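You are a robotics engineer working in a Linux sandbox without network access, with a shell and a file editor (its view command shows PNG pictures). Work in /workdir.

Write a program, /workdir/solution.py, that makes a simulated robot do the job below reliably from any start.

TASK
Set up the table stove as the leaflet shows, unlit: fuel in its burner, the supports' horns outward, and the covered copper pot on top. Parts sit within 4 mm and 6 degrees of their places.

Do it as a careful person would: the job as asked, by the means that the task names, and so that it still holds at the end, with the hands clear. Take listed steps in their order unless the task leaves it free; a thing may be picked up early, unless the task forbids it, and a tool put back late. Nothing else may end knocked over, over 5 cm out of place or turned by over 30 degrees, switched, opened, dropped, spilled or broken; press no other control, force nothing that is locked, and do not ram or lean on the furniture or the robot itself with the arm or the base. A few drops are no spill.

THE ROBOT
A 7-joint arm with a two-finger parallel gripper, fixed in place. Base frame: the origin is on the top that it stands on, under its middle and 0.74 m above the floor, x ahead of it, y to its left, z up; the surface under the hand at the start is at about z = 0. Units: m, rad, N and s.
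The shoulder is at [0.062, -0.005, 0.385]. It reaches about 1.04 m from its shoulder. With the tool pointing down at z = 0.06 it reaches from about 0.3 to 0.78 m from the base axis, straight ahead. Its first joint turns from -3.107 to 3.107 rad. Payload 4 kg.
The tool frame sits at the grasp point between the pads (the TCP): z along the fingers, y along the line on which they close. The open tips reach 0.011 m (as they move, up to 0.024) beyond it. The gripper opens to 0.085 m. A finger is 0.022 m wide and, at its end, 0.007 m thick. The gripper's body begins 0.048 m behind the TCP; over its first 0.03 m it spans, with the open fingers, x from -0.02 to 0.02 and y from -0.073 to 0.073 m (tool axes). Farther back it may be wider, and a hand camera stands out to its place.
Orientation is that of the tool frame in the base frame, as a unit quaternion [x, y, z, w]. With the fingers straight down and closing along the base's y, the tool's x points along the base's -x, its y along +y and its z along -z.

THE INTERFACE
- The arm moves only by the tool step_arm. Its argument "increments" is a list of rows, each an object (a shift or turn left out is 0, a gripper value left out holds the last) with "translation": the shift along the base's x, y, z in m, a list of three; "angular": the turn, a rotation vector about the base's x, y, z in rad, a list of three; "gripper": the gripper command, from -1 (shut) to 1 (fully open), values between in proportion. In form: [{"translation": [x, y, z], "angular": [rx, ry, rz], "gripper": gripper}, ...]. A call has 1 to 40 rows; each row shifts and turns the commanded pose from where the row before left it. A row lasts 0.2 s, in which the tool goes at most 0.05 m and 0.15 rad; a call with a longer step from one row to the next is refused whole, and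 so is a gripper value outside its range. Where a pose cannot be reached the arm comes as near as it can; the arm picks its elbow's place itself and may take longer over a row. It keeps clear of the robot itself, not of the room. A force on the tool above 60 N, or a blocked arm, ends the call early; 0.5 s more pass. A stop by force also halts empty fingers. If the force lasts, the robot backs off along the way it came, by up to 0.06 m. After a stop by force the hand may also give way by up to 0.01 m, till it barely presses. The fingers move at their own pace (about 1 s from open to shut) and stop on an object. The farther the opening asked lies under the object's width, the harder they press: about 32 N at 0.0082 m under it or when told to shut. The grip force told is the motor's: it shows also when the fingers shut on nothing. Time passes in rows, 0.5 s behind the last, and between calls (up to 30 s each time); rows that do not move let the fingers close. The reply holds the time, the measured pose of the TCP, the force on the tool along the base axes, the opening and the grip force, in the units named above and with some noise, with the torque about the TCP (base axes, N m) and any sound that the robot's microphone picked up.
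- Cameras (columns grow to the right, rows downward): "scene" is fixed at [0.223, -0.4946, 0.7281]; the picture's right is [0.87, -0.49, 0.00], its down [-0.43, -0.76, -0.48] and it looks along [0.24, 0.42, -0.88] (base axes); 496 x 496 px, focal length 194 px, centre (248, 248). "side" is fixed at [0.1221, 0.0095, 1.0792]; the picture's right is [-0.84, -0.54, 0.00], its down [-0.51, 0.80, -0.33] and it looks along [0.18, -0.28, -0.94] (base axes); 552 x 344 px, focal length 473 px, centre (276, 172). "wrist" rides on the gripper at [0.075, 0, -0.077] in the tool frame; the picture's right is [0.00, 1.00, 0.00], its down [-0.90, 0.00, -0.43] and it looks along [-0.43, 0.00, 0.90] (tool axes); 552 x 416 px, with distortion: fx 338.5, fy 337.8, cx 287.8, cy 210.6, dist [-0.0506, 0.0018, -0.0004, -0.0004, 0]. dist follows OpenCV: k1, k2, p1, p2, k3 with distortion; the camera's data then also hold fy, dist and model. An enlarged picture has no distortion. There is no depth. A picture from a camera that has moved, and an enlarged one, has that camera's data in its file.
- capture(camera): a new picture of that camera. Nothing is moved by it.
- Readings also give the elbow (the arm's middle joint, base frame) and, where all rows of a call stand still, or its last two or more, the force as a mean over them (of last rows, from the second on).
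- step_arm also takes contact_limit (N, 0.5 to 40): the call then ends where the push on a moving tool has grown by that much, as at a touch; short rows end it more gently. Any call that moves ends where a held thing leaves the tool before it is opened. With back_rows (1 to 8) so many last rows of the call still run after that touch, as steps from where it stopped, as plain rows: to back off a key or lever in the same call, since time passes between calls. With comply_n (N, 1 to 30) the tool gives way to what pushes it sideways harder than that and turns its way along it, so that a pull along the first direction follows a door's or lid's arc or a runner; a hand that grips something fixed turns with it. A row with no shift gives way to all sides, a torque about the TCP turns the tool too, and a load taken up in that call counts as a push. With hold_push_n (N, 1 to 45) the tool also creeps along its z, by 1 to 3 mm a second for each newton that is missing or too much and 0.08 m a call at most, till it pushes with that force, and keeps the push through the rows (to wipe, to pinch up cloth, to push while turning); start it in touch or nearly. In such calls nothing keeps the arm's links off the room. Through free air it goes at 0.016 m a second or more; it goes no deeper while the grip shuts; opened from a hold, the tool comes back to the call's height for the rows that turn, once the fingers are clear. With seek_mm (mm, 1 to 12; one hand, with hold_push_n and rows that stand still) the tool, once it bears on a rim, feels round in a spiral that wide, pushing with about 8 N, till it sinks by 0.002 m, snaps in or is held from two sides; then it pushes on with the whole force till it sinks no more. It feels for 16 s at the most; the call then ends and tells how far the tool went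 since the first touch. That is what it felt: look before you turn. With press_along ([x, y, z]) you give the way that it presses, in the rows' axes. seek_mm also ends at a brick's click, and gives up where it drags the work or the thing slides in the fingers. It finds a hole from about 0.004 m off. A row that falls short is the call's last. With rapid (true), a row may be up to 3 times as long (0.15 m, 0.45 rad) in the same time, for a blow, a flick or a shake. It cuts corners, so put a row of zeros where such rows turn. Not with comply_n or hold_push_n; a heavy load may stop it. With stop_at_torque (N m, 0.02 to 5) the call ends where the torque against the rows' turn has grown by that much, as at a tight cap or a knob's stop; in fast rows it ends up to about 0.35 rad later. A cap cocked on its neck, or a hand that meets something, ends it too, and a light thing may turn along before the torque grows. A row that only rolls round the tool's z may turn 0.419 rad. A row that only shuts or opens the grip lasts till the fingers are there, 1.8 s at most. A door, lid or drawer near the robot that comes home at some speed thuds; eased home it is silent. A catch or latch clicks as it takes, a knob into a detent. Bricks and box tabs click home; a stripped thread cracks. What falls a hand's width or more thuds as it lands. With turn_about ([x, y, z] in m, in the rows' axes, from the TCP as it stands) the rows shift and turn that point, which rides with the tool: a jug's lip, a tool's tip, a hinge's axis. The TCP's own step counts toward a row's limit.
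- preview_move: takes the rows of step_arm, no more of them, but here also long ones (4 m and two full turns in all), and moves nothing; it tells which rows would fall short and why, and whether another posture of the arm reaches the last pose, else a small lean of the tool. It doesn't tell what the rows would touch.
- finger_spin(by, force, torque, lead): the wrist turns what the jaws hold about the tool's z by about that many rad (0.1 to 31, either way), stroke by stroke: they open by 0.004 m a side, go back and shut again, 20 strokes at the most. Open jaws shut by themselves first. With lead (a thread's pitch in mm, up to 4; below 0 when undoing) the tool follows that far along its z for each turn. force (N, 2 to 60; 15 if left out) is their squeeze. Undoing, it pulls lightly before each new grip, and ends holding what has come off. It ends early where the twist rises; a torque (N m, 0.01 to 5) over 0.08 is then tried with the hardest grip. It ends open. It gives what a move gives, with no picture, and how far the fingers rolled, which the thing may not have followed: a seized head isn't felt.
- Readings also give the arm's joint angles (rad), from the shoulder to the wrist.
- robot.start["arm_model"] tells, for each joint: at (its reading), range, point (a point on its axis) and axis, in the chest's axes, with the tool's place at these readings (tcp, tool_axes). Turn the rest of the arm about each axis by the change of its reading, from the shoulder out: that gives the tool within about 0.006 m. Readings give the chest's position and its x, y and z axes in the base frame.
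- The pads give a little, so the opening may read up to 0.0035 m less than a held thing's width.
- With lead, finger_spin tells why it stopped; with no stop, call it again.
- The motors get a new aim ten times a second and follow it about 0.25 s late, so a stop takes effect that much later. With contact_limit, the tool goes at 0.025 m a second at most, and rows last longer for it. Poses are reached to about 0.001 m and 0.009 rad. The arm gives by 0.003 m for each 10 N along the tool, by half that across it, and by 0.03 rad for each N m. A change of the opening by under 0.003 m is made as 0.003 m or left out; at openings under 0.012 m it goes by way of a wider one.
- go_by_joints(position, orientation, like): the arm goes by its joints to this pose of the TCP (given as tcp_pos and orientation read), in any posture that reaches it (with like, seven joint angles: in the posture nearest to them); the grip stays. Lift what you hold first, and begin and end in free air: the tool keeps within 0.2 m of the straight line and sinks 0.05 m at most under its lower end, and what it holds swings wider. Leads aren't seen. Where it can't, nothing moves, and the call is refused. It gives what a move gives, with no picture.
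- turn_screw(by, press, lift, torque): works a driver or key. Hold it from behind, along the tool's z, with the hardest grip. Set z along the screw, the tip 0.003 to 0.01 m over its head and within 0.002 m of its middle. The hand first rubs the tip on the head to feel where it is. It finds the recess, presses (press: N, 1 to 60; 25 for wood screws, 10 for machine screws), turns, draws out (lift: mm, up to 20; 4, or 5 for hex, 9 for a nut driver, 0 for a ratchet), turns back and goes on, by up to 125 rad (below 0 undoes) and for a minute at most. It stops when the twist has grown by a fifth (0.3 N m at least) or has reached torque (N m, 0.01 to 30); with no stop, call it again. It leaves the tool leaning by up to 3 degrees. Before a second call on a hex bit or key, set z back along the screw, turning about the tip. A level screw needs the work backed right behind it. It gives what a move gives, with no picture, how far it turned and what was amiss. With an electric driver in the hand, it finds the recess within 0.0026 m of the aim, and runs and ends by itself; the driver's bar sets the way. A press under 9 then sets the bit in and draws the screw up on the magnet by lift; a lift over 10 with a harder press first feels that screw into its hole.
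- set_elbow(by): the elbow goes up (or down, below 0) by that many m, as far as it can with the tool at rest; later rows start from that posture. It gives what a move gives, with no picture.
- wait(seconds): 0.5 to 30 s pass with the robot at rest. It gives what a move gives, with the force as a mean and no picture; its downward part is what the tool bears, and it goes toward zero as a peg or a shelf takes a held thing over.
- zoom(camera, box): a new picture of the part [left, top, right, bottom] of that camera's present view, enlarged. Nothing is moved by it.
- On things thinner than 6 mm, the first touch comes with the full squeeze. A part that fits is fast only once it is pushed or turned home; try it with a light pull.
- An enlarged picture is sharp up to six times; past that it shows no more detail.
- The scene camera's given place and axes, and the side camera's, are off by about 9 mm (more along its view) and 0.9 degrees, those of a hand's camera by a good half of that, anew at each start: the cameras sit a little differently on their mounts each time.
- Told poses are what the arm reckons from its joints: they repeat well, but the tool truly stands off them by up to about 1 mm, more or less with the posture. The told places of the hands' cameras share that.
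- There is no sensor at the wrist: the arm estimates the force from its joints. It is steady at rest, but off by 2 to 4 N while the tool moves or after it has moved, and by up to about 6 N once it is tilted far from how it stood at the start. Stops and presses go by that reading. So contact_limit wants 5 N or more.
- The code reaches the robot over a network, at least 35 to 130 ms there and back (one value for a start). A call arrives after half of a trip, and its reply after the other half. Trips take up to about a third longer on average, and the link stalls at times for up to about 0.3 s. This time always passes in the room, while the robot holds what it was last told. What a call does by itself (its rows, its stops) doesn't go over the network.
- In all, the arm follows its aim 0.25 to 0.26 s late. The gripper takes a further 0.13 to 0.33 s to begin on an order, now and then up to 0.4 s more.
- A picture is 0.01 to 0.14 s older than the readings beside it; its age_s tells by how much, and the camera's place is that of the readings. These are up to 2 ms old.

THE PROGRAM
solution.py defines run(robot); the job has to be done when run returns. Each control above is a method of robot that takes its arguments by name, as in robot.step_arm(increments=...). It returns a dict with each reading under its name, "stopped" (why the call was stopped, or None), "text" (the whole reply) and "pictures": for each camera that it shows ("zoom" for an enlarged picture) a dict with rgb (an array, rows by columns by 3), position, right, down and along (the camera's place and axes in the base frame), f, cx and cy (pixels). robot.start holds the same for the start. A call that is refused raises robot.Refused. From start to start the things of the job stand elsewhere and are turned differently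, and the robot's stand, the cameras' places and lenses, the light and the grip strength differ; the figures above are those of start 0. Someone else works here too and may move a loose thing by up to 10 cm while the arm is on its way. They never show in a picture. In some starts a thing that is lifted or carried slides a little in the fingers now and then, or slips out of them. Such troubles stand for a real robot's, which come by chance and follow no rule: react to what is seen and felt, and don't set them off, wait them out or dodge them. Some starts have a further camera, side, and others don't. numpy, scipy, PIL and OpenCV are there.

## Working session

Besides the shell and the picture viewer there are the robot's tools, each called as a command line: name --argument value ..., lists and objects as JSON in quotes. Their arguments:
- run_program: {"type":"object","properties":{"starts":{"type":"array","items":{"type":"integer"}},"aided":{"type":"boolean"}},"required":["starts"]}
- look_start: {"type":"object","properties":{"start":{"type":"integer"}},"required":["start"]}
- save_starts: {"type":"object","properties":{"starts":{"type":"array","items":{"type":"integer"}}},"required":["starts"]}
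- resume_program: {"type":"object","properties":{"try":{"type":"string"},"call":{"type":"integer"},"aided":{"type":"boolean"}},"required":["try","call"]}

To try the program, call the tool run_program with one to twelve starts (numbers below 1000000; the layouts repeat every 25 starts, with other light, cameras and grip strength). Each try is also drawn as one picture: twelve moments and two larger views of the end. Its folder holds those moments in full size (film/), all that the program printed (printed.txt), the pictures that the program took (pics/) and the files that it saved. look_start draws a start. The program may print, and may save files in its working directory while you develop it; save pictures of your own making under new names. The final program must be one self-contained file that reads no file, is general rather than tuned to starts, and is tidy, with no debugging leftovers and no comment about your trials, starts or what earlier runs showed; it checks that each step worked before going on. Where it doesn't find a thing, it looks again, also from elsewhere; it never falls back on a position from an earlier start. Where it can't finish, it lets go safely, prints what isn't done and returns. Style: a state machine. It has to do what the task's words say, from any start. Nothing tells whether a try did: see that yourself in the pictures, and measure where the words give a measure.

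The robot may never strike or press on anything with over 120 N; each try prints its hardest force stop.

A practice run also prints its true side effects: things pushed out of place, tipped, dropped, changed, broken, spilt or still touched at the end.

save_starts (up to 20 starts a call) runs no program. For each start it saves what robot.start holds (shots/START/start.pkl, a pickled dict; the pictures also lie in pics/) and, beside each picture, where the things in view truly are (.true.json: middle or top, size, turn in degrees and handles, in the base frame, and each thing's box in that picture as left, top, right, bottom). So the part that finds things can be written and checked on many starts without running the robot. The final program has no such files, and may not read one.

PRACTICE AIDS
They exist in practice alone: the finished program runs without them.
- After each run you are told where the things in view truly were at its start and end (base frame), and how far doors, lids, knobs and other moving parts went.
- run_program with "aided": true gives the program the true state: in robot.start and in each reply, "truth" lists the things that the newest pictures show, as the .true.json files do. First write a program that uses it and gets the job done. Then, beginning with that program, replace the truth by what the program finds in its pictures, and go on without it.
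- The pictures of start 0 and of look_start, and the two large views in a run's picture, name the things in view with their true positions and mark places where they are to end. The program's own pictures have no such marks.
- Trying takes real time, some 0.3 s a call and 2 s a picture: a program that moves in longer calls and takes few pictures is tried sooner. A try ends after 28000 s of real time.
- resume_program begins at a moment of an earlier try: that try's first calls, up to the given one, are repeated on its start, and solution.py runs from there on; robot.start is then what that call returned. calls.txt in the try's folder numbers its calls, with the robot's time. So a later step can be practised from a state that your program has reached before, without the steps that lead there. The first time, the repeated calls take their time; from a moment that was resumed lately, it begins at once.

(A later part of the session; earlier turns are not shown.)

```bash
cd /workdir && cat src/f_job.py
```

```text
# ---------------------------------------------------------------- the job

GRAVE, PATIENCE = 6, 20  # the weight of a grave setback, and of all that are borne in one step


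class Job:
    """The state machine. Each state is a method that returns the next one."""

    def __init__(self, robot):
        self.arm = Arm(robot)
        self.camera = inverse(self.arm.pose) @ told_pose(robot.start['pictures']['wrist'])
        self.fixed_cameras = [name for name in robot.start['pictures'] if name != 'wrist']
        self.ahead = azimuth(self.arm.pose[:3, 3])
        self.table, self.views = None, []
        self.stand = Thing(STAND, UPRIGHT)
        self.fixtures = [self.stand, Thing(POST, at(-48, 172))]
        self.stove = self.rack = self.leaflet = None
        self.loose, self.bare_spots, self.laid = {}, [], []
        self.full_slots, self.taken_seats = list(RACK_SLOTS), []
        self.steps = list(STEPS)
        self.centre = np.eye(4)
        self.part = self.hold = self.last_seen = None
        self.setbacks = self.misses = 0
        self.barred = []

    def run(self):
        state, last_resorts = self.survey, iter([self.put_aside, self.let_down, self.back_off])
        while state:
            try:
                state = state()
            except (Trouble, ValueError, self.arm.robot.Refused) as trouble:
                print(f'{state.__name__}: {trouble}')
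                self.setbacks += getattr(trouble, 'weight', 1)
                state = self.recover if self.setbacks < PATIENCE else next(last_resorts, None)
        undone = ', '.join(step.shape.name for step in self.steps)
        print(f'Not done: {undone}' if undone else 'The stove is set up.')

    # ------------------------------------------------------------ what is known of the room

    @property
    def step(self):
        return self.steps[0]

    @property
    def from_rack(self):
        """Whether the step's part still stands in the holder."""
        return self.step.shape is SUPPORT and len(self.full_slots) == sum(step.shape is SUPPORT for step in self.steps)

    @property
    def source(self):
        """The thing that the step's part is, or stands in."""
        return self.rack if self.from_rack else self.loose.get(self.step.shape)

    @source.setter
    def source(self, thing):
        if self.from_rack:
            self.rack = thing
        else:
            self.loose[self.step.shape] = thing

    def movables(self, *but):
        return [thing for thing in (self.rack, *self.loose.values()) if thing and thing not in but]

    def things(self, *but):
        return [thing for thing in (*self.fixtures, self.stove) if thing and thing not in but] + self.movables(*but)

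    def others(self, thing):
        """All that may hide a thing, the part in the hand included."""
        held = [self.part] if self.hold is not None and thing is not self.part else []
        return self.things(thing) + held

    def seats(self):
        """The part's poses on the stove that will do and are still free."""
        return [seat for seat in self.step.seats if all(seat is not taken for taken in self.taken_seats)]

    def seat_of(self, part):
        """The seat in which the part sits, if there is one."""
        pose = inverse(self.stove.pose) @ part.pose
        distance, angle = {SUPPORT: (3, 5), POT: (3, 3), LID: (2.7, 9)}.get(part.shape, (3, 9))
        return next((seat for seat in self.seats()
                     if alike(pose, seat, distance, angle * DEG) and pose[2, 2] > np.cos(5 * DEG)), None)

    def table_spot(self, point, margin):
        """The nearest spot of the table that lies this far in from its edges."""
        inset = np.array([margin, margin, 0])
        seen = np.clip(apply(inverse(self.leaflet.pose), point), TABLE_LOW + inset, TABLE_HIGH - inset)
        return apply(self.leaflet.pose, seen)

    def is_on_table(self, point, margin=0):
        return length((self.table_spot(point, margin) - point)[:2]) < 1

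    def joints_at(self, pose):
        """The joints for a pose, unless the elbow has no room there or the arm has been stopped on its way to it."""
        joints = posture(pose)
        if joints is None or any(alike(pose, other, 80, 0.6) for other in self.barred):
            return None
        return joints if clearance(elbow_points(joints), self.fixtures) > 15 else None

    def tool_points(self):
        points = hand_points(round(self.arm.width))
        if self.hold is None:
            return points
        return np.vstack([points, apply(self.hold, self.part.shape.corners[::3])])

    def is_gripping(self):
        return self.arm.squeeze > 5 and abs(self.arm.width - self.step.width) < min(3.5, self.step.width / 2)

    def height_over(self, target):
        return (self.arm.pose @ self.hold - target)[2, 3]

    # ------------------------------------------------------------ moving

    def travel(self, goal):
        floor = 110 if self.hold is None else 72
        route = plan_route(self.arm, goal, self.tool_points(), self.things(), floor)
        if route is None:
            raise Trouble('no clear way')
        for pose in route:
            self.arm.swing(pose)
            self.mind_grip()
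            if self.arm.stopped:
                self.barred += [pose, goal]
                raise Trouble(self.arm.stopped, GRAVE)

    def slide(self, goal, pace=15.0):
        self.arm.slide(goal, pace)
        if self.arm.stopped:
            raise Trouble(self.arm.stopped)
        self.mind_grip()

    def mind_grip(self):
        if self.hold is not None and not self.is_gripping():
            raise Trouble(f'the {self.step.shape.name} has slipped')

    def lower(self, depth, push):
        self.arm.slide(at(z=-depth) @ self.arm.pose, pace=3, contact_limit=push)

    def let_go(self):
        self.last_seen, self.hold = apply(self.arm.pose @ self.hold, self.part.shape.middle), None
        self.arm.grip(self.step.opening)
        self.slide(self.arm.pose @ at(z=-APPROACH))

    def put_down(self):
        """Leaves the held part on a bare spot of the table."""
        rest, _ = self.plan_rest(self.hold, self.arm.joints, self.things(), 8)
        if rest is None:
            raise Trouble(f'no place to put the {self.step.shape.name} down')
        self.travel(at(z=45) @ rest @ inverse(self.hold))
        self.lower(52, 8)
        self.source = Thing(self.step.shape, rest)
        self.laid.append(rest)
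        self.let_go()

    # ------------------------------------------------------------ looking

    def look(self):
        view = View(self.arm.picture('wrist'), self.table, self.arm.pose, self.camera, self.arm.width)
        if self.table is None:
            self.table = view.table
        self.views = self.views[-11:] + [view]
        if self.hold is not None:
            self.part.pose = self.arm.pose @ self.hold
        return view

    def look_at(self, target, distance, spin=None, slant=0):
        """A picture of a point. In degrees, `spin` asks for the camera's side from outward, `slant` from plumb."""
        options, things = [], self.things()
        for own_spin, own_slant in itertools.product(range(-150, 151, 30), (-25, -13, 0, 13, 25, 37)):
            turned = facing(azimuth(target) + own_spin * DEG, (CAMERA_LEAN - own_slant) * DEG)
            camera = turned @ self.camera
            pose = at(*(target - distance * (camera[:3, 2] - 0.08 * camera[:3, 1]) - camera[:3, 3])) @ turned
            joints = self.joints_at(pose)
            if joints is not None:
                cost = 0.5 * np.abs(joints - self.arm.joints).max() if spin is None else abs(own_spin - spin) / 30
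                hidden = clearance(target - np.outer(np.arange(35, distance, 8), camera[:3, 2]), things) < 6
                cost += abs(own_slant - slant) / 12 + 2 * abs(joints[2]) + (joints[5] < 0) + 2.5 * hidden
                options.append((cost, pose))
        pose, _ = cheapest(options, lambda pose: tightness(clearance(apply(pose, self.tool_points()), things), 30), 4)
        if pose is None:
            raise Trouble('no place to look from')
        self.travel(pose)
        return self.look()

    def best_detection(self, views, shape, rest, centre, reach, but=None):
        best, others = (GOOD, None), self.others(but)
        for view in views:
            quality, thing = detect(view, shape, rest, others, centre, reach)
            if quality > best[0]:
                best = quality, thing
                if quality > SURE and view.share_in_sight(thing, others) > 0.95:
                    break
        return best[1]

    def confirm(self, view, thing):
        """Whether a resting thing is seen at or near its place, which is then corrected."""
        others = self.others(thing)

        def settled(pose, leeway, doubt):
            trial = Thing(thing.shape, pose)
            return settle(view, trial, others, leeway) - doubt, trial

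        found = [settled(thing.pose, 6, 0)]
        if thing is self.rack or thing.shape is SUPPORT:
            found.append(settled(thing.pose @ HALF_TURN, 6, 0.03))
        quality, trial = max(found, key=first)
        if quality < CLEAR:  # it may have caught on the wrong edge of a rim
            found += [settled(at(*shift) @ trial.pose, 2, 0.04) for shift in circle(3, 0, 60 * DEG)[:, :3]]
            quality, trial = max(found, key=first)
        if quality < GOOD:
            moved = self.best_detection([view], thing.shape, thing.pose, thing.middle, 140, thing)
            trial = moved or (trial if view.edge_match(trial, others) > LIKELY else None)
        if trial:
            thing.pose = trial.pose
        return trial is not None

    def review(self, view, *but):
        """Follows those things in the view that have been moved."""
        for thing in self.movables(*but):
            if view.share_in_sight(thing, self.others(thing)) > 0.6:
                self.confirm(view, thing)

    def sightings(self, view, centre, reach):
        """What may be the step's source in a view: on the table, on the stove or in a slot; the likeliest first."""
        shape, things, found = rack_with(self.full_slots) if self.from_rack else self.step.shape, self.things(), []
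        poses = rests(shape, 0)
        if not self.from_rack:
            nooks = [self.stove.pose @ seat for seat in self.seats()[:4 if shape.period else 1]]
            poses += rests(shape, PLATE_TOP) + [at(z=nooks[0][2, 3] + self.step.caught)]
            if shape is SUPPORT and self.rack:
                empty = [slot for slot in RACK_SLOTS if all(slot is not full for full in self.full_slots)]
                nooks += [self.rack.pose @ slot for slot in empty]
            found += [(settle(view, thing, things, 4), thing) for thing in (Thing(shape, nook) for nook in nooks)]
        table = apply(self.leaflet.pose, box_points(TABLE_LOW + [15, 15, 0], TABLE_HIGH, 60))
        new = suspects(view, view.novelty(shape.material, table, [self.stand, self.leaflet]), shape, centre, reach)
        for resting in (Thing(shape, pose) for pose in poses):
            spots = [] if shape is SUPPORT else candidates(view, resting, centre, reach, 3)
            spots += [view.in_line(spot, resting.middle[2]) for spot in new]
            spots = [spot for spot in spots if self.is_on_table(spot)
                     and (resting.bottom < 1 or length((spot - self.stove.middle)[:2]) < 110)]
            found.append(examine(view, shape, resting.pose, things, spots, 0.5))
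        return sorted(((quality, view, thing) for quality, thing in found if quality > FAINT), key=first, reverse=True)

    def inspect(self, view, centre, reach):
        """Looks closely, from two sides, at what is likeliest to be the step's source. Gives that source, if it is."""
        known = [self.stove, *self.movables()]
        views = [view.muting(known)]
        seen = self.sightings(views[0], centre, reach)
        if not seen:
            return None
        spot = seen[0][2].middle
        for spin in np.array([60, -60]) * np.sign(self.arm.joints[6]):
            views.append(self.look_at(spot, 260, spin, 37).muting(known))
            seen += self.sightings(views[-1], spot, 70)
        found = locate(views, sorted(seen, key=first, reverse=True)[:8], self.things())
        quality, thing = max(found, key=lambda entry: entry[0] * (1 + 0.05 * entry[1].pose[2, 2]))
        self.debug = found  # DEV
        expected = self.last_seen is not None and length(thing.middle - self.last_seen) < 250
        least = GOOD if not expected else LIKELY if self.setbacks < GRAVE else FAIR
        return thing if quality > least else None

    def measure_hold(self, view):
        """Fits the part in the hand, where it may have slid or swung between the pads. Tells how well it matches."""
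        pads = self.arm.pose @ at(z=tip_reach(self.arm.width) - 10)
        behind = [thing for thing in (self.stove, self.rack) if thing]
        match = fit_held(view.muting(behind, self.part), self.part, self.others(self.part), pads, self.step.wall)
        self.hold = inverse(self.arm.pose) @ self.part.pose
        return match

    def see_stove(self, view):
        """Where the stove appears in this view; the small errors that the picture has, it has for a held part, too."""
        others = self.others(self.stove)
        seen = fit_stove(view, self.stove.shape, self.stove.pose, others)
        if view.edge_match(seen, others) < FAIR and view.edge_points(seen, others)[2].sum() > 30:
            self.confirm(self.look_at(self.stove.middle, 420), self.stove)
            self.stove.pose = turned_like(self.stove.pose, seen.pose)
            raise Trouble('the stove is not where it was')
        return seen.pose

    # ------------------------------------------------------------ planning

    def choose_grasp(self, part):
        """The best grasp with which the part can be set in its place, or else stood upright, or else laid down anew."""
        aims = self.plan_place, functools.partial(self.plan_rest, upright=True), self.plan_rest
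        for plan_next, step in itertools.product(aims, (BY_EDGES, BY_FACES) if part.shape is SUPPORT else (self.step,)):
            self.steps[0] = step
            grasp = self.plan_grasp(part, plan_next)
            if grasp is not None:
                return grasp
        return None

    def plan_grasp(self, part, plan_next):
        step, others, options = self.step, self.things(self.source), []
        things = [*others, self.rack if self.from_rack else part]
        for grasp in grasps(step, step.tilts, step.pinch) if part.pose[2, 2] > 0.85 else fallen_grasps(step, part):
            pose = part.pose @ grasp
            joints = self.joints_at(pose)
            if joints is not None:
                sight = unit((grasp @ self.camera)[:3, 3] - [0, 0, step.pinch])
                end_on = part.shape is SUPPORT and sight[2] > np.cos(15 * DEG)
                options.append((awkwardness(pose, joints, self.arm.joints) + 4 * end_on, grasp))

        def rate(grasp):
< truncated lines 305-332 >
...).min() for end in ends), 1)

        return cheapest(options, rate, 8)[0]

    def plan_release(self, places, rise, hold, joints_before, things, enough):
        """The best of several places, each given with its cost, for a part that comes down from `rise` above it."""
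        options, least = [], 1 if self.hold is None else -1
        for cost, place in places:
            pose = place @ inverse(hold)
            joints = self.joints_at(pose) if pose[2, 2] < -0.3 else None
            if joints is not None:
                options.append((cost + awkwardness(pose, joints, joints_before), place))

        def rate(place):
            pose = place @ inverse(hold)
            above, behind = at(z=rise) @ pose, pose @ at(z=-APPROACH)
            if posture(above) is None or posture(behind) is None:
                return np.inf
            ways = [along_way(hand_points(round(self.step.width)), above, pose),
                    along_way(hand_points(round(self.step.opening)), behind, pose)]
            return tightness(clearance(np.vstack(ways), things).min(), least)

        return cheapest(options, rate, enough)

    def plan_place(self, hold, joints_before, things, enough):
        places = [(0, self.stove.pose @ seat) for seat in self.seats()]
        return self.plan_release(places, self.step.entry + 30, hold, joints_before, things, enough)

    def plan_rest(self, hold, joints_before, things, enough, upright=False):
        shape = self.step.shape
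        spots = [spot for spot in self.bare_spots[-4:]
                 if all(thing.distance(spot + circle(shape.reach, 12, 10)[:, :3]).min() > 8 for thing in things)]
        places = [(cost + 3 * sum(alike(pose, before, 120, 1.2) for before in self.laid), pose)
                  for cost, pose in resting_places(shape, rests(shape, 0)[:1 if upright else None], hold, spots)]
        return self.plan_release(places, 45, hold, joints_before, things, enough)

    # ------------------------------------------------------------ states

    def survey(self):
        """Finds the base, and looks over the table to both sides of it."""
        side, ahead = 90 * np.sign(self.arm.joints[6]), self.ahead + (0, -0.6, 0.6)[self.setbacks % 3]
        self.stove, self.table, self.views = None, None, []
        views = [self.look_at(around_arm(450, ahead), 600, side)]
        views += [View(self.arm.picture(name)) for name in self.fixed_cameras]
        found = [detect(view, BASE, UPRIGHT, self.things(), around_arm(400, ahead), 600) for view in views]
        quality, base = max(found, key=first)
        if quality < FAIR:
            raise Trouble('the stove base is not to be seen')
        self.stove = base
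        angles = azimuth(base.middle) + np.array([-0.6, 0, 0.6])
        for angle in angles if angles[1] > ahead else angles[::-1]:
            self.look_at(around_arm(450, angle), 600, side)
        return self.measure

    def measure(self):
        """Learns from the base how the camera truly sits on the hand, then finds the leaflet and the parts."""
        side = np.sign(self.arm.joints[6])
        base, close = self.stove, []
        for spin, slant in ((90, 0), (30, 25), (-30, 0), (-120, 25)):
            view = self.look_at(base.middle, 270, side * spin, slant)
            _, seen = detect(view, BASE, UPRIGHT, [], base.middle, 130)
            if seen is None:
                raise Trouble('the stove base is not where it was')
            seen.pose = turned_like(seen.pose, base.pose)
            trials = [Thing(BASE, at(*lift * unit(view.eye - seen.middle)) @ seen.pose) for lift in (-16, 0, 16)]
            for trial in trials:
                fit([view], trial, [], at(*seen.middle), [8, 8, 8, 0.01, 0.01, 0.04], (12, 8, 5, 3, 2))
            best = max(trials, key=lambda trial: view.edge_match(trial, []))
            if not close:
                base.pose = seen.pose
            view.pose = base.pose @ inverse(best.pose) @ view.pose
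            close.append(view)
        camera = calibrate(close, base, self.camera)
        if min(view.edge_match(base, []) for view in close) < GOOD:
            raise Trouble('the views of the base disagree')
        self.camera = camera
        for view in self.views:
            view.pose = view.tool @ camera
        self.leaflet = detect_leaflet(self.views, base)
        if self.leaflet is None:
            raise Trouble('the leaflet is not to be seen')
        self.fixtures += [self.leaflet, Thing(WALLS, self.leaflet.pose)]
        base.pose = turned_like(base.pose, self.leaflet.pose)
        for shape in (POT, LID, RING, SPREADER, CUP, BLOCK):
            self.loose[shape] = self.best_detection(self.views, shape, UPRIGHT, base.middle, 620)
        self.rack = self.best_detection(self.views, rack_with(self.full_slots), UPRIGHT, base.middle, 450)
        return self.choose

    def choose(self):
        if not self.steps:
            return self.finish
        return self.pick if self.source else self.find

    def find(self):
        """Looks for the step's part: round the place where it was last, then all over the table."""
        spins = np.roll([90, 0, -90, 60, -30], -self.setbacks) * np.sign(self.arm.joints[6])
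        lookouts = [] if self.last_seen is None else [(self.last_seen, 380, spin) for spin in spins[:2]]
        angles = azimuth(self.stove.middle) + np.array([0, 0.55, 1, -0.55, -1])
        lookouts += [(around_arm(420, angle), 520, spins[0]) for angle in angles]
        self.arm.grip(OPEN)
        for target, distance, spin in lookouts:
            view = self.look_at(self.table_spot(target, 120), distance, spin)
            self.review(view)
            thing = self.inspect(view, target, distance)
            if thing and not self.from_rack and self.seat_of(thing) is not None:
                self.part = thing
                return self.tick_off
            if thing:
                self.source = thing
                return self.pick
        raise Trouble(f'the {self.step.shape.name} is not to be seen', GRAVE)

    def drag(self):
        """Draws a part that the fingers can't get round into the open, with their shut tips pressed on it."""
        part = self.source
        plan = None if self.from_rack else self.plan_drag(part)
        if plan is None:
            self.source = None
            raise Trouble(f'no way to take the {self.step.shape.name}', GRAVE)
        pose, shift = plan
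        self.arm.grip(0)
        self.travel(at(z=45) @ pose)
        self.source, self.last_seen = None, part.middle + shift
        self.lower(49, 8)
        self.arm.slide(at(*shift) @ self.arm.pose, pace=4, hold_push_n=8, press_along=[0, 0, -1])
        self.slide(at(z=45) @ self.arm.pose)
        raise Trouble(f'the {self.step.shape.name} had to be drawn into the open')

    def pick(self):
        """Brings the open fingers round the part, following it by sight, then grips and lifts it."""
        source, from_rack = self.source, self.from_rack
        for _ in range(4):
            slot = min(self.full_slots, key=lambda slot: length((source.pose @ slot)[:2, 3])) if from_rack else UPRIGHT
            other_slots = [other for other in self.full_slots if other is not slot]
            part, self.last_seen = Thing(self.step.shape, source.pose @ slot), source.middle
            grasp, step = self.choose_grasp(part), self.step
            if grasp is None:
                return self.drag
            self.arm.grip(step.opening)
            planned = part.pose @ grasp
            self.travel(planned @ at(z=-APPROACH))
            view = self.look()
            if not self.confirm(view, source):
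                self.source = None
                raise Trouble(f'the {step.shape.name} is not where it was')
            self.review(view, source)
            part.pose = source.pose @ slot
            beside = [Thing(rack_with(other_slots), source.pose)] if from_rack else self.things(source)
            if step.shape is SUPPORT and part.pose[2, 2] > 0.85:
                fit([view], part, beside, part.pose, [1, 1, 0, 0.015, 0.005, 0.015], (4, 3, 2))
            pose = part.pose @ grasp
            way = along_way(hand_points(round(step.opening)), pose @ at(z=-APPROACH), pose)
            if alike(pose, planned, 12, 9 * DEG) and clearance(way, self.things()).min() > 0.5:
                break
        else:
            raise Trouble(f'no steady sight of the {step.shape.name}')
        self.slide(pose @ at(z=15 - APPROACH))
        self.arm.slide(pose, pace=5, contact_limit=10)
        if not alike(self.arm.pose, pose, 4, 3 * DEG):
            raise Trouble(f'the fingers do not get round the {step.shape.name}')
        view = self.look()
        fit([view], part, beside, at(*part.middle), [1, 1, 0, 0, 0, 0.005])
        self.debug = view.edge_match(part, beside), inverse(pose) @ part.pose @ grasp  # DEV
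        if view.edge_match(part, beside) < POOR:
            raise Trouble(f'the {step.shape.name} is not between the fingers')
        self.arm.grip(0)
        if not self.is_gripping():
            raise Trouble(f'the fingers missed the {step.shape.name}')
        if from_rack:
            self.full_slots, self.rack.shape = other_slots, rack_with(other_slots)
        else:
            self.source = None
        if part.bottom < 3 and all(length((part.middle - spot)[:2]) > 50 for spot in self.bare_spots):
            self.bare_spots.append(part.middle * [1, 1, 0])
        x, _, z = (inverse(self.arm.pose) @ part.pose @ grasp)[:3, 3]
        self.part, self.hold, self.misses = part, at(x, 0, z) @ inverse(grasp), 0
        self.slide(at(z=35) @ self.arm.pose, pace=10)
        self.measure_hold(self.look())
        return self.place

    def place(self):
        """Carries the part over its seat, lines it up by sight and lowers it by touch."""
        step = self.step
        seat, _ = self.plan_place(self.hold, self.arm.joints, self.things(), 5)
        if seat is None or self.misses == len(NUDGES):
            return self.regrasp
        seat = self.centre @ inverse(self.stove.pose) @ seat
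        self.travel(at(z=step.entry + 28) @ self.stove.pose @ seat @ inverse(self.hold))
        for height in (12, 7):
            view, hold = self.look(), self.hold
            if self.measure_hold(view) < POOR:
                return self.regrasp
            if not alike(hold, self.hold, 4, 4 * DEG):
                raise Trouble(f'the {step.shape.name} has shifted in the fingers')
            nudge = NUDGES[self.misses] * unit(np.cross(self.arm.pose[:3, 1], [0, 0, 1]))
            target = at(*nudge) @ self.see_stove(view) @ seat
            self.slide(at(z=step.entry + height) @ target @ inverse(self.hold), pace=8)
        for height in (4, 3, 2, 2):
            self.slide(at(z=step.entry + height) @ target @ inverse(self.hold), pace=8)
            if length((self.arm.pose @ self.hold - target)[:2, 3]) < step.play:
                break
        for push in (9, 14):
            aim = min(self.height_over(target), 0) - 4
            self.lower(self.height_over(target) - aim, push)
            self.mind_grip()
            if aim + 1.5 < self.height_over(target) < 2:
                break
        if self.height_over(target) > step.caught:
            self.misses += 1
            raise Trouble(f'the {step.shape.name} stops {self.height_over(target):.0f} mm short', 0.5)
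        self.part.pose = self.stove.pose @ seat
        self.let_go()
        return self.check

    def regrasp(self):
        self.put_down()
        raise Trouble(f'the {self.step.shape.name} has to be taken anew')

    def check(self):
        """Sees whether the part that was let go sits in its place."""
        step, view, around = self.step, self.look(), self.things(self.stove)
        seat = inverse(self.stove.pose) @ self.part.pose
        both = fit_stove(view, self.stove.shape.plus(step.shape, seat), self.stove.pose, around)
        others = [Thing(self.stove.shape, both.pose), *around]
        amiss = [HALF_TURN] if step.shape is SUPPORT else [at(*shift) for shift in circle(3, 0, 2)[:, :3]]
        trials = [Thing(step.shape, both.pose @ seat @ way) for way in (UPRIGHT, *amiss)]
        seen = max((fit([view], trial, others, trial.pose, [2, 2, 0.5, 0.02, 0.02, 0.03]) for trial in trials),
                   key=lambda trial: view.edge_match(trial, others))
        if step.shape is POT and not find_handles(view, seen, others):
            raise Trouble("the pot's handles are not to be seen")
        under = fit_stove(view, self.stove.shape, self.stove.pose, [seen, *around])
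        self.part.pose = self.stove.pose @ inverse(under.pose) @ seen.pose
        self.debug = inverse(under.pose @ seat) @ seen.pose, view.edge_match(seen, others), view.colour_match(seen, others)[0]  # DEV
        if view.edge_match(seen, others) < FAIR or self.seat_of(self.part) is None:
            raise Trouble(f'the {step.shape.name} is not in its place')
        return self.tick_off

    def tick_off(self):
        """Counts the part to the stove. Pot and lid leave the stove's middle only to stay near the part under them."""
        shape, seat = self.step.shape, self.seat_of(self.part)
        shift = (inverse(self.stove.pose) @ self.part.pose - seat)[:2, 3]
        self.stove.shape = self.stove.shape.plus(shape, at(*shift) @ seat)
        self.centre = at(*unit(shift) * max(length(shift) - 1, 0)) if shape in (RING, POT) else np.eye(4)
        self.taken_seats.append(seat)
        print(f'{shape.name}: in place')
        self.steps.pop(0)
        self.last_seen, self.laid, self.setbacks = None, [], 0
        return self.choose

    def recover(self):
        """Gets clear after a setback, and takes the job up again where it stands."""
        if self.leaflet is None:
            return self.survey
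        if self.hold is not None and self.is_gripping():
            self.slide(at(z=25) @ self.arm.pose)
            return self.place
        self.back_off()
        return self.choose

    def back_off(self):
        if self.hold is not None:
            self.last_seen, self.hold = apply(self.arm.pose @ self.hold, self.part.shape.middle), None
        if self.steps:
            self.arm.grip(self.step.opening)
        if clearance(apply(self.arm.pose, self.tool_points()), self.things()) < 35:
            self.slide(self.arm.pose @ at(z=-50))

    def put_aside(self):
        """Gives up, and leaves what the hand holds on a bare spot."""
        if self.hold is not None and self.is_gripping():
            self.slide(at(z=25) @ self.arm.pose)
            self.put_down()
        return self.back_off

    def let_down(self):
        """Gives up, and sets what the hand holds down where it is."""
        if self.hold is not None and self.is_gripping():
            self.lower(Thing(self.part.shape, self.arm.pose @ self.hold).bottom + 5, 8)
            self.let_go()
        return self.back_off

    def finish(self):
        self.slide(at(z=60) @ self.arm.pose)


def run(robot):
    Job(robot).run()
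```

```bash
cd /workdir && ls runs | tail -30; ls runs/028* | head -60; cat src/b_parts.py; cat src/c_hand.py
```

```text
025_start523
025_start524
025_start525
025_start526
025_start527
025_start528
025_start529
025_start530
025_start531
025_start532
025_start533
025_start534
026_start530
026_start531
027_start535
027_start537
027_start539
027_start547
028_start600
028_start601
028_start602
028_start603
028_start604
028_start605
028_start606
028_start607
028_start608
028_start609
028_start610
028_start611
runs/028_start600:
calls.txt
film
film.png
pics
printed.txt
solution.py

runs/028_start601:
calls.txt
film
film.png
pics
printed.txt
solution.py

runs/028_start602:
calls.txt
film
film.png
pics
printed.txt
solution.py

runs/028_start603:
calls.txt
film
film.png
pics
printed.txt
solution.py

runs/028_start604:
calls.txt
film
film.png
pics
printed.txt
solution.py

runs/028_start605:
calls.txt
film
film.png
pics
printed.txt
solution.py

runs/028_start606:
calls.txt
film
film.png
pics
printed.txt
solution.py

runs/028_start607:
calls.txt
film
film.png


# ---------------------------------------------------------------- the kit

PLATE_TOP, RACK_TOP = 33.8, 22.0
RACK_SLOTS = [at(1, y, 6.5) for y in (-63, -21, 21, 63)]
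STOVE_SLOTS = [turn(z=k * np.pi / 2) @ at(66, 0, 18.3) for k in range(4)]


def openings(slots):
    return [apply(slot, np.array([(-13, -5, 15.5), (11, -5, 15.5), (11, 5, 15.5), (-13, 5, 15.5)])) for slot in slots]


def pot_handles():
    half = np.array([(70, 22.5, 42.4), (95.5, 20, 48), (99.2, 16, 48.8)])
    return [Wire('brass', np.vstack([half, half[::-1] * [1, -1, 1]]) * [side, 1, 1], 2.9) for side in (1, -1)]


BASE = Shape('stove base', np.pi / 2, [
    box('iron', (-83.5, 83.5), (-83.5, 83.5), (11.6, PLATE_TOP)),
    box('walnut', (-95, 95), (-95, 95), (1.3, 11.6)),
    Turned('iron', [(27.4, PLATE_TOP), (31, PLATE_TOP), (31, 39.6), (27.4, 39.6)], (2, 3))], openings(STOVE_SLOTS))
CUP = Shape('fuel cup', 0, [
    Turned('steel', [(0, 0), (25, 0), (25, 24), (22, 24), (22, 9.3), (0, 9.3)], (1, 2, 3))])
BLOCK = Shape('fuel block', 0, [
    Turned('pink', [(0, 0), (17.3, 0), (18.3, 1), (18.3, 25.3), (17.2, 27), (0, 27)], (2, 3))])
SPREADER = Shape('flame spreader', 0, [
    Turned('brass', [(32, 0), (35, 0), (35, 36), (16.1, 43.3), (7.4, 43.3), (7.4, 52), (0, 52), (0, 41), (16, 41),
                     (32, 34)], (1, 2, 3, 5))])
SUPPORT = Shape('pot support', 2 * np.pi, [
    Slab('iron', [(-11.9, 1.6), (-10.3, 0), (8.3, 0), (9.9, 1.6), (9.9, 15.5), (15.9, 15.5), (15.9, 87.5), (9.3, 87.5),
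                  (5.4, 82.6), (5.4, 77.5), (-15.9, 77.5), (-14.9, 15.5), (-11.9, 15.5)], (-3.65, 3.65))])
RING = Shape('trivet ring', 0, [
    Turned('steel', [(54, 0), (69.9, 0), (69.9, 11.6), (67.95, 14), (55.2, 14), (54, 12.8)], (2, 3, 4))])
POT_BODY = Shape('pot body', 0, [
    Turned('copper', [(0, 0), (52, 0), (52, 9), (61, 9), (66.5, 14), (74.4, 56), (70.7, 56), (62.8, 17), (48.2, 11.6),
                      (46.3, 3.8), (0, 3.8)], (5, 6, 7, 8, 9))])
POT = Shape('copper pot', np.pi, POT_BODY.solids + pot_handles())
LID = Shape('wooden pot lid', 0, [
    Turned('beech', [(0, 0), (67, 0), (67, 6.3), (75.2, 6.3), (75.2, 13.6), (0, 13.6)], soft=(3, 4)),
    Turned('walnut', [(0, 13.6), (11, 13.6), (14.7, 21.9), (14.7, 31.8), (13.5, 34), (0, 34)], (4,), soft=(2, 3))])
LEAFLET = Shape('leaflet', 2 * np.pi, [Slab('paper', [(-96.5, 0), (96, 0), (55, 265)], (-210, 210))])
RACK = Shape('support holder', np.pi, [box('beech', (-30, 30), (-85, 85), (0.7, RACK_TOP))], openings(RACK_SLOTS))
STAND = Shape('robot stand', 2 * np.pi, [
    box('iron', (-90, 122), (-150, 216), (67, 102)), Turned('iron', [(0, 0), (122, 0), (122, 67), (0, 67)])])
POST = Shape('post', 0, [Turned('iron', [(0, 0), (45, 0), (45, 600), (0, 600)])])

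# The table's corners, and the walls behind it and at its end, as seen from the leaflet.
TABLE_LOW, TABLE_HIGH = np.array([-690, -560, 0]), np.array([95, 900, 0])
WALLS = Shape('walls', 2 * np.pi, [box('paper', (TABLE_HIGH[0], 400), (-900, 1500), (0, 1200)),
                                   box('paper', (-1500, 400), (-900, TABLE_LOW[1]), (0, 1200))])


def rack_with(slots):
    shape = RACK
    for slot in slots:
        shape = shape.plus(SUPPORT, slot)
    return shape


def rests(shape, ground):
    """The poses in which a part may come to rest on level ground."""
    turns = {CUP: [(90, 0), (180, 0)], BLOCK: [(90, 0)], SPREADER: [(90, 0), (150, 0)], SUPPORT: [(90, 0), (0, 90)]}
    tipped = [turn(x * DEG, y * DEG) for x, y in [(0, 0), *turns.get(shape, [])]]
    return [at(z=ground - apply(pose, shape.corners)[:, 2].min()) @ pose for pose in tipped]


# ---------------------------------------------------------------- the arm and its hand

OPEN = 85.0
CAMERA_LEAN = 25  # degrees, toward the fingers
SHOULDER_POINT, UPPER_ARM, FOREARM, WRIST_TO_TOOL = np.array([60.0, 0, 385]), 420.8, 314.3, 309.5
ELBOW_RING = circle(65, 0, 35)[:, :3]
JOINT_LOW = np.array([-2.6, 0.03, -1.5, 0.3, -2.0, 0.2, -2.9])
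JOINT_HIGH = np.array([1.6, 2.1, 1.5, 2.5, 2.0, 2.0, 2.9])
HAND_BOXES = np.array([[(-38, -38, -98), (38, 38, -70)], [(-55, -25, -115), (-30, 25, -70)],
                       [(40, -23, -115), (104, 23, -70)], [(30, -48, -165), (86, 48, -118)]])


def tip_reach(width):
    """How far the finger tips stand beyond the tool's point at this opening."""
    return -32.6 + np.sqrt(57.1 ** 2 - (width / 2 - 5.6) ** 2)


def finger_boxes(width):
    """The finger on the +y side as boxes (low corner, high corner) in the tool frame."""
    pad, tip = width / 2, tip_reach(width)
    return np.array([[(-11, pad, tip - 37.5), (11, pad + 7, tip)],
                     [(-8, pad + 7, tip - 40), (8, pad + 13, tip - 6)],
                     [(-19.5, pad, tip - 60), (19.5, pad + 33, tip - 43)],
                     [(-19.5, 0, -98), (19.5, 63 + 10 * width / OPEN, -48)]])


def finger_distance(points, width):
    mirrored = np.stack([points[..., 0], np.abs(points[..., 1]), points[..., 2]], -1)
    return np.min([np.maximum(low - mirrored, mirrored - high).max(-1) for low, high in finger_boxes(width)], 0)


def box_points(low, high, step):
    axes = [np.linspace(a, b, int((b - a) / step) + 2) for a, b in zip(low, high)]
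    points = np.array(list(itertools.product(*axes)))
    return points[((points == low) | (points == high)).any(1)]


@functools.lru_cache(maxsize=None)
def hand_points(width):
    """Points on the hand's and the wrist's surface in the tool frame, at an opening in whole mm."""
    finger = np.vstack([box_points(low, high, step) for (low, high), step in zip(finger_boxes(width), (6, 9, 14, 20))])
    body = [box_points(low, high, 22) for low, high in HAND_BOXES]
    wrist = [circle(48, -z, 25)[:, :3] for z in range(95, 360, 33)]
    return np.vstack([finger, finger * [1, -1, 1], *body, *wrist])


def facing(yaw, tilt=0.0):
    """The tool pointing down with its camera toward `yaw`; a tilt swings the fingers toward the camera's side."""
    return turn(z=yaw) @ turn(y=-tilt) @ turn(x=np.pi)


def azimuth(point):
    return np.arctan2(point[1] - SHOULDER_POINT[1], point[0] - SHOULDER_POINT[0])


def around_arm(radius, angle):
    return np.array([SHOULDER_POINT[0] + radius * np.cos(angle), SHOULDER_POINT[1] + radius * np.sin(angle), 0])


def elbow_pose(joints):
    return at(*SHOULDER_POINT) @ turn(z=joints[0]) @ turn(y=joints[1]) @ turn(z=-joints[2]) @ at(z=UPPER_ARM)


def elbow_points(joints):
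    return elbow_pose(joints)[:3, 3] + ELBOW_RING


def tool_pose(joints):
    wrist = elbow_pose(joints) @ turn(y=joints[3]) @ at(z=FOREARM) @ turn(z=-joints[4]) @ turn(y=joints[5])
    return wrist @ turn(z=np.pi - joints[6]) @ at(z=WRIST_TO_TOOL)


def spare(joints):
    """How far each joint is from the ends of its range. The wrist may bend either way, but isn't kept straight."""
    angles = np.r_[joints[:5], abs(joints[5]), joints[6]]
    return np.minimum(angles - JOINT_LOW, JOINT_HIGH - angles)


def postures(pose):
    """Joint angles that give the tool this pose, those with the elbow highest first."""
    span = pose[:3, 3] - WRIST_TO_TOOL * pose[:3, 2] - SHOULDER_POINT
    far, line = length(span), unit(span)
    bend = np.arccos(np.clip((far ** 2 - UPPER_ARM ** 2 - FOREARM ** 2) / (2 * UPPER_ARM * FOREARM), -1, 1))
    if not JOINT_LOW[3] <= bend <= JOINT_HIGH[3]:
        return
    rise = np.arccos((far ** 2 + UPPER_ARM ** 2 - FOREARM ** 2) / (2 * far * UPPER_ARM))
    up = unit(np.array([0, 0, 1]) - line * line[2])
    side = np.cross(line, up)
    for swivel in (0, 0.2, -0.2, 0.45, -0.45):
        upper = line * np.cos(rise) + np.sin(rise) * (up * np.cos(swivel) + side * np.sin(swivel))
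        pan, second = np.arctan2(upper[1], upper[0]), np.arccos(upper[2])
        axes = turn(z=pan) @ turn(y=second)
        fore = (span - UPPER_ARM * upper) @ axes[:3, :3]
        third = -np.arctan2(fore[1], fore[0])
        rest = (axes @ turn(z=-third) @ turn(y=bend)).T @ pose
        fifth, sixth = -np.arctan2(rest[1, 2], rest[0, 2]), np.arccos(np.clip(rest[2, 2], -1, 1))
        seventh = wrap(np.pi - heading((turn(z=-fifth) @ turn(y=sixth)).T @ rest))
        if abs(fifth) > JOINT_HIGH[4]:
            fifth, sixth, seventh = wrap(fifth + np.pi), -sixth, wrap(seventh + np.pi)
        joints = np.array([pan, second, third, bend, fifth, sixth, seventh])
        if spare(joints).min() >= 0:
            yield joints


def posture(pose):
    return next(postures(pose), None)


class Trouble(Exception):
    """Something didn't go as planned. The greater its weight, the fewer times it is borne."""

    def __init__(self, message, weight=1):
        super().__init__(message)
        self.weight = weight


class Arm:
    """The robot's controls in mm and poses, with its latest readings."""

    def __init__(self, robot):
        self.robot = robot
        self.note(robot.start)

    def note(self, reply):
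        axes = turn(*Rotation.from_quat(reply['orientation']).as_rotvec())
        self.pose = at(*np.multiply(reply['tcp_pos'], 1000)) @ axes
        self.joints = np.array(reply['joint angles'])
        self.width, self.squeeze = 1000 * reply['width'], reply['gripper_force']
        self.stopped = reply.get('stopped')

    def swing(self, goal):
        """Goes to a pose by the joints; where that is refused, it follows the same way in short straight pieces."""
        place, axes = (goal[:3, 3] / 1000).tolist(), Rotation.from_matrix(goal[:3, :3]).as_quat().tolist()
        for joints in postures(goal):
            try:
                return self.note(self.robot.go_by_joints(position=place, orientation=axes, like=joints.tolist()))
            except self.robot.Refused:
                continue
        start, end = self.joints, posture(goal)
        for joints in np.linspace(start, end, int(np.abs(end - start).max() / 0.3) + 2)[1:]:
            pose = tool_pose(joints)
            self.slide(pose, pace=25, contact_limit=25)
            if self.stopped or not alike(self.pose, pose, 15, 0.1):
                raise Trouble('the arm finds no way there', 2)

    def slide(self, goal, pace=15.0, **feeling):
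        """Goes straight to a pose, by at most `pace` in a row."""
        shift, swing = goal[:3, 3] - self.pose[:3, 3], rotation_of(goal @ inverse(self.pose))
        count = min(int(max(length(shift) / pace, length(swing) / 0.06)) + 1, 40)
        row = {'translation': (shift / count / 1000).tolist(), 'angular': (swing / count).tolist()}
        self.note(self.robot.step_arm(increments=[row] * count, **feeling))

    def grip(self, width):
        self.note(self.robot.step_arm(increments=[{'gripper': float(np.clip(2 * width / OPEN - 1, -1, 1))}]))

    def picture(self, camera):
        return self.robot.capture(camera=camera)['pictures'][camera]
```

```bash
cd /workdir && cat src/e_plan.py; cat mont.py; cat t_604.py; cat t_604b.py
```

```text
# ---------------------------------------------------------------- the leaflet's steps

@dataclasses.dataclass(frozen=True)
class Step:
    """How one part is held and where it goes. Heights of the grip count from the part's underside."""
    shape: Shape
    seats: list            # its poses on the stove that will do
    entry: float           # how far above its seat it begins to go in
    caught: float          # how far above its seat it is surely in
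    play: float            # how far off the middle it may be held as it goes in
    width: float           # between the pads, holding it
    opening: float         # between the pads, before and after
    pinch: float           # the height of the middle of the grip
    tips: float            # the least height of the finger tips
    wall: float = 0.0      # the radius of the wall that it is held by, if it is
    flare: float = 0.0     # how far that wall leans out
    tilts: tuple = (0, 12, 22, 32, 42)
    yaws: tuple = tuple(range(0, 360, 15))


def turned_seats(height, yaws=range(0, 360, 15)):
    return [at(z=height) @ turn(z=yaw * DEG) for yaw in yaws]


BY_EDGES = Step(SUPPORT, STOVE_SLOTS, entry=15.5, caught=7, play=0.4, width=32, opening=48, pinch=68, tips=58,
                yaws=(90, 270))
BY_FACES = dataclasses.replace(BY_EDGES, width=7.5, opening=26, yaws=(0, 180))
STEPS = [
    Step(CUP, turned_seats(34), entry=7, caught=3, play=0.7, width=50, opening=70, pinch=18, tips=10),
    Step(BLOCK, turned_seats(43.5), entry=15, caught=7, play=0.9, width=37, opening=56, pinch=23, tips=17),
    Step(SPREADER, turned_seats(34), entry=30, caught=3, play=0.6, width=70, opening=OPEN, pinch=26, tips=14),
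    *[BY_EDGES] * 4,
    Step(RING, turned_seats(96.3), entry=10, caught=3, play=0.7, width=16, opening=38, pinch=8, tips=2,
         wall=62, tilts=(0, 10, 20)),
    Step(POT, turned_seats(101, (90, 270)), entry=9.5, caught=4, play=0.8, width=5, opening=30, pinch=44, tips=30,
         wall=70, flare=10.5 * DEG, tilts=(0, 12, 22, 32)),
    Step(LID, turned_seats(150), entry=7, caught=3, play=0.8, width=30, opening=56, pinch=26.5, tips=16),
]
APPROACH = 70.0
NUDGES = 0, 0, 2.2, -2.2, 4.5, -4.5  # along the pads, from try to try


# ---------------------------------------------------------------- grasps and ways

def grasps(step, tilts, pinch):
    """Tool poses, in the part's frame, that hold it."""
    for tilt in sorted({side * tilt * DEG for tilt in tilts for side in (1, -1)}):
        depth = np.clip((step.pinch - step.tips - 11 * abs(np.sin(tilt))) / max(np.cos(tilt), 0.5), 4, 15)
        behind = at(z=depth - tip_reach(step.width))
        for yaw in np.multiply(step.yaws, DEG):
            if step.wall:
                on_wall = turn(z=yaw) @ at(step.wall, 0, pinch) @ turn(y=step.flare)
                yield from (on_wall @ facing(side * np.pi / 2, tilt) @ behind for side in (1, -1))
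            else:
                yield at(z=pinch) @ facing(yaw, tilt) @ behind


def fallen_grasps(step, part):
    """Grasps for a part that has fallen over, as deep as the ground under it allows."""
    for share in (1, 0.75, 0.5):
        for grasp in grasps(step, range(0, 181, 15), share * step.pinch):
            pose = part.pose @ grasp
            if pose[2, 2] < -0.45 and abs(pose[2, 1]) < (0.72 if step.shape is SUPPORT else 0.1):
                deep = pose @ at(z=6)
                lift = max(part.bottom + 1.5 - apply(deep, hand_points(round(step.width)))[:, 2].min(), 0)
                if lift < 16:
                    yield inverse(part.pose) @ at(z=lift) @ deep


def touches(part):
    """Tool poses at which the shut fingers' tips bear on the part's top, and what each costs."""
    for along in (0, -0.35, 0.35, -0.7, 0.7):
        spot = (part.middle + along * part.shape.reach * part.pose[:3, 2]) * [1, 1, 0]
        plumb = spot + np.outer(np.arange(0, 150), [0, 0, 1])
        for top in plumb[part.distance(plumb) < 0.5][-1:]:
            for yaw, tilt in itertools.product(np.arange(0, 360, 15) * DEG, np.arange(-45, 46, 15) * DEG):
                yield 3 * abs(along), at(*top) @ at(z=11 * abs(np.sin(tilt))) @ facing(yaw, tilt) @ at(z=-tip_reach(0))


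def ways_out(part, things):
    """Shifts over the table that are free for the part, and what each costs: the more room they win, the less."""

    def room(shift):
        points = apply(part.pose, part.shape.outline) + shift
        return np.min([thing.distance(points) for thing in things], 0)

    least = min(room(0).min(), 2) - 2
    for way in circle(1, 0, 10 * DEG)[:, :3]:
        for far in itertools.takewhile(lambda far: room(far * way).min() > least, range(10, 151, 10)):
            if far % 30 == 0:
                shift, gaps = far * way, room(far * way)
                out_of_reach = abs(length((part.middle + shift - SHOULDER_POINT)[:2]) - 450)
                yield (far / 8 + out_of_reach / 4 - np.minimum(gaps, 70).mean() - min(gaps.min(), 40)) / 10, shift


def resting_places(shape, ways, hold, spots):
    """Poses in which a held part can be left on the table, and what each costs.

    Upright is best; else it should lie across the arm's reach, where the hand can lean along it.
    """
    square = turn(z=-np.arctan2(hold[1, 1], hold[1, 0]))
    for spot, rest, yaw, side in itertools.product(spots, ways, np.arange(0, 360, 30) * DEG, (0, np.pi)):
        laid = Thing(shape, turn(z=yaw) @ rest @ turn(z=side) @ square)
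        pose = at(*(spot - laid.middle)[:2], -laid.bottom) @ laid.pose
        yield 10 * between(pose[:3, 2], [0, 0, 1]) + 4 * abs(pose[:2, 2] @ unit(spot - SHOULDER_POINT)[:2]), pose


def clearance(points, things):
    """How near the points come to the things and to the table, up to 40 mm; the last axis but one is searched."""
    gaps = np.minimum(points[..., 2], 40.0)
    for thing in things:
        near = length(points - thing.middle) < thing.shape.reach + 40
        if near.any():
            gaps[near] = np.minimum(gaps[near], thing.distance(points[near]))
    return gaps.min(-1)


def along_way(points, start, end):
    """The tool's points at poses between two that lie close together."""
    count = int(length(end[:3, 3] - start[:3, 3]) / 8) + 2
    return np.linspace(apply(start, points), apply(end, points), count)


def contortion(joints):
    """What a posture costs: an elbow off to the side, a wrist bent backward, and joints near their ends."""
    return 2 * abs(joints[2]) + 1.5 * (joints[5] < 0) + 4 * np.maximum(0.25 - spare(joints)[[1, 3, 5, 6]], 0).sum()


def awkwardness(pose, joints, before):
    """What a pose costs: the way to it, a leaning hand, and the posture."""
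    return 0.4 * np.abs(joints - before).max() + 6 * between(pose[:3, 2], [0, 0, -1]) ** 2 + contortion(joints)


def cheapest(options, rate, enough):
    """The option with the least sum of its own cost, given beside it, and of a further one that is slow to reckon.

    The search ends once `enough` options have proved possible.
    """
    best, least = None, np.inf
    for cost, option in sorted(options, key=first):
        if cost >= least or not enough:
            break
        cost += rate(option)
        enough -= cost < np.inf
        if cost < least:
            best, least = option, cost
    return best, least


def tightness(gap, least):
    return np.inf if gap < least else 12 / (gap + 2)


def plan_route(arm, goal, points, things, floor):
    """Poses that lead the tool's points to the goal, clear of the things and, between the ends, above the floor."""

    def gaps_along(poses):
        joints = [arm.joints if pose is arm.pose else posture(pose) for pose in poses]
        if any(angles is None for angles in joints):
            return np.array([40, -np.inf, 40])
        way = np.vstack([np.linspace(a, b, int(np.abs(b - a).max() / 0.035) + 2) for a, b in zip(joints, joints[1:])])
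        swept = [np.vstack([apply(tool_pose(angles), points), elbow_points(angles)]) for angles in way]
        return clearance(np.array(swept), things)

    def is_clear(poses, wanted):
        gaps = gaps_along(poses)
        return gaps.min() > min(wanted, gaps[0], gaps[-1]) - 2

    def toward_free_ring(pose, pull, radius):
        return at(*pull * unit(around_arm(radius, azimuth(pose[:3, 3])) - pose[:3, 3] * [1, 1, 0])) @ pose

    def climb(pose, height):
        """From a pose up to the height: straight, aslant, or first out from under what overhangs it."""
        lift = height - apply(pose, points)[:, 2].min()
        if lift < 4:
            return [pose]
        aside = [toward_free_ring(pose, pull, 450) for pull in (0, 25, 50, 100)]
        ways = [[pose, at(z=lift) @ low] for low in aside] + [[pose, low, at(z=lift) @ low] for low in aside[1:]]
        ways = [(way, gaps_along(way)) for way in ways if posture(way[-1]) is not None]
        return next((way for wanted in (22, 8) for way, gaps in ways
                     if gaps[-1] > wanted and gaps.min() > min(wanted / 2, gaps[0]) - 2), None)

    def crossing(start, end, pull):
        joints = arm.joints if start is arm.pose else posture(start)
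        change = posture(end) - joints
        count = int(max(abs(change[0]) / 1.0, abs(change[3]) / 0.6, pull > 0)) + 1
        poses = [toward_free_ring(tool_pose(joints + change * k / count), pull, 300) for k in range(1, count)]
        for pose, height in zip(poses, np.linspace(start[2, 3], end[2, 3], count + 1)[1:]):
            pose[2, 3] = max(pose[2, 3], height)
        return [start, *(pose for pose in poses if posture(pose) is not None), end]

    if posture(goal) is None:
        return None
    if length(goal[:2, 3] - arm.pose[:2, 3]) < 50 and is_clear([arm.pose, goal], 15):
        return [goal]
    for height in floor + np.array([0, 25, 50, 90, 140, 200]):
        up, down = climb(arm.pose, height), climb(goal, height)
        for pull in (0, 90) if up and down else ():
            across = crossing(up[-1], down[-1], pull)
            if is_clear(across, 22):
                return up[1:] + across[1:-1] + down[::-1]
    return None
import sys, cv2, numpy as np
def mont(files, out, cols=3, w=552, h=416, rot=False, gain=1.0):
    I=[]
    for f in files:
        im=cv2.imread(f) if isinstance(f,str) else f
        if rot: im=im[::-1,::-1].copy()
        s=min(w/im.shape[1],h/im.shape[0]); im=cv2.resize(im,None,fx=s,fy=s,interpolation=cv2.INTER_CUBIC if s>1 else cv2.INTER_AREA)
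        c=np.zeros((h,w,3),np.uint8); c[:im.shape[0],:im.shape[1]]=im[:h,:w]
        if gain!=1: c=(255*(c/255.)**(1/gain)).astype(np.uint8)
        if isinstance(f,str): cv2.putText(c,f.split('/')[-1][:-4],(3,14),0,0.45,(0,255,255),1)
        I.append(c)
    while len(I)%cols: I.append(np.zeros_like(I[0]))
    cv2.imwrite(out,np.vstack([np.hstack(I[i:i+cols]) for i in range(0,len(I),cols)]))
if __name__=='__main__':
    import argparse
    a=argparse.ArgumentParser(); a.add_argument('files',nargs='+'); a.add_argument('-o',default='/workdir/v/a.png'); a.add_argument('-c',type=int,default=3); a.add_argument('-w',type=int,default=552); a.add_argument('-r',action='store_true'); a.add_argument('-g',type=float,default=1)
    a=a.parse_args(); mont(a.files,a.o,a.c,a.w,a.w*3//4,a.r,a.g)
from dv import *
import json
from PIL import Image
R='runs/028_start604/pics/'
def pic(i):
    f=R+'%03d_wrist'%i; j=json.load(open(f+'.json')); j['rgb']=np.array(Image.open(f+'.png').convert('RGB')); return j
pose=at(375,339)@turn(z=13*DEG); shape=BASE.plus(SPREADER,at(z=34)); I=[]
for i in (177,194,202,215,224,244,255,272,283,299,318,327):
    v=View(pic(i)); best=None
    for l in (-12,0,12):
        t=fit([v],Thing(shape,at(*l*unit(v.eye-pose[:3,3]))@pose),[],pose@at(z=30),[8,8,8,.01,.01,.02],(20,14,10,6,4,2.5,2)); q=v.edge_match(t,[])
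        if best is None or q>best[0]: best=q,t
    q,t=best; seat=t.pose@STOVE_SLOTS[1]; oth=[t]+([Thing(RING,t.pose@at(z=96.3))] if i==327 else [])
    T=[fit([v],Thing(SUPPORT,seat@at(z=8)@turn(x=a*DEG)@at(z=-8)),oth,seat@at(z=8),[.7,.7,.5,.03,.02,.02],(5,3,2,2)) for a in (-5,-2.5,0,2.5,5)]
    s=max(T,key=lambda s:v.edge_match(s,oth))
    print(i,'base %.2f'%q,'support %.2f'%v.edge_match(s,oth),'sight %.2f'%v.share_in_sight(s,oth),six(inverse(seat@at(z=44))@s.pose@at(z=44)))
    if i in(177,202,255,283,318,327): I.append(draw(v,[s],oth,k=3,crop=60,gamma=2.2))
mont(I,'v/a.png',6,320,320)
from dv import *
import json
from PIL import Image
R='runs/028_start604/pics/'
def pic(i):
    f=R+'%03d_wrist'%i; j=json.load(open(f+'.json')); j['rgb']=np.array(Image.open(f+'.png').convert('RGB')); return j
pose=at(375,339)@turn(z=13*DEG); shape=BASE.plus(SPREADER,at(z=34)); I=[]
for i in (343,345,351,366,368,374):
    v=View(pic(i)); best=None
    for l in (-12,0,12):
        t=fit([v],Thing(shape,at(*l*unit(v.eye-pose[:3,3]))@pose),[Thing(POT,pose@at(z=101 if i>=351 else 125))],pose@at(z=30),[8,8,8,.01,.01,.02],(20,14,10,6,4,2.5,2)); q=v.edge_match(t,[])
        if best is None or q>best[0]: best=q,t
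    q,t=best; seat=t.pose@STOVE_SLOTS[1]; oth=[t]+([Thing(RING,t.pose@at(z=96.3))] if i>=327 else [])+([Thing(POT,t.pose@at(z=101))] if i>=351 else [])
    T=[fit([v],Thing(SUPPORT,seat@at(z=8)@turn(x=a*DEG)@at(z=-8)),oth,seat@at(z=8),[.7,.7,.5,.03,.02,.02],(5,3,2,2)) for a in (-5,-2.5,0,2.5,5)]
    s=max(T,key=lambda s:v.edge_match(s,oth))
    print(i,'base %.2f'%q,'support %.2f'%v.edge_match(s,oth),'sight %.2f'%v.share_in_sight(s,oth),six(inverse(seat@at(z=44))@s.pose@at(z=44)))
    I.append(draw(v,[s,t],oth[1:],k=1,gamma=1.8))
mont(I,'v/a.png',3,552,416)
```

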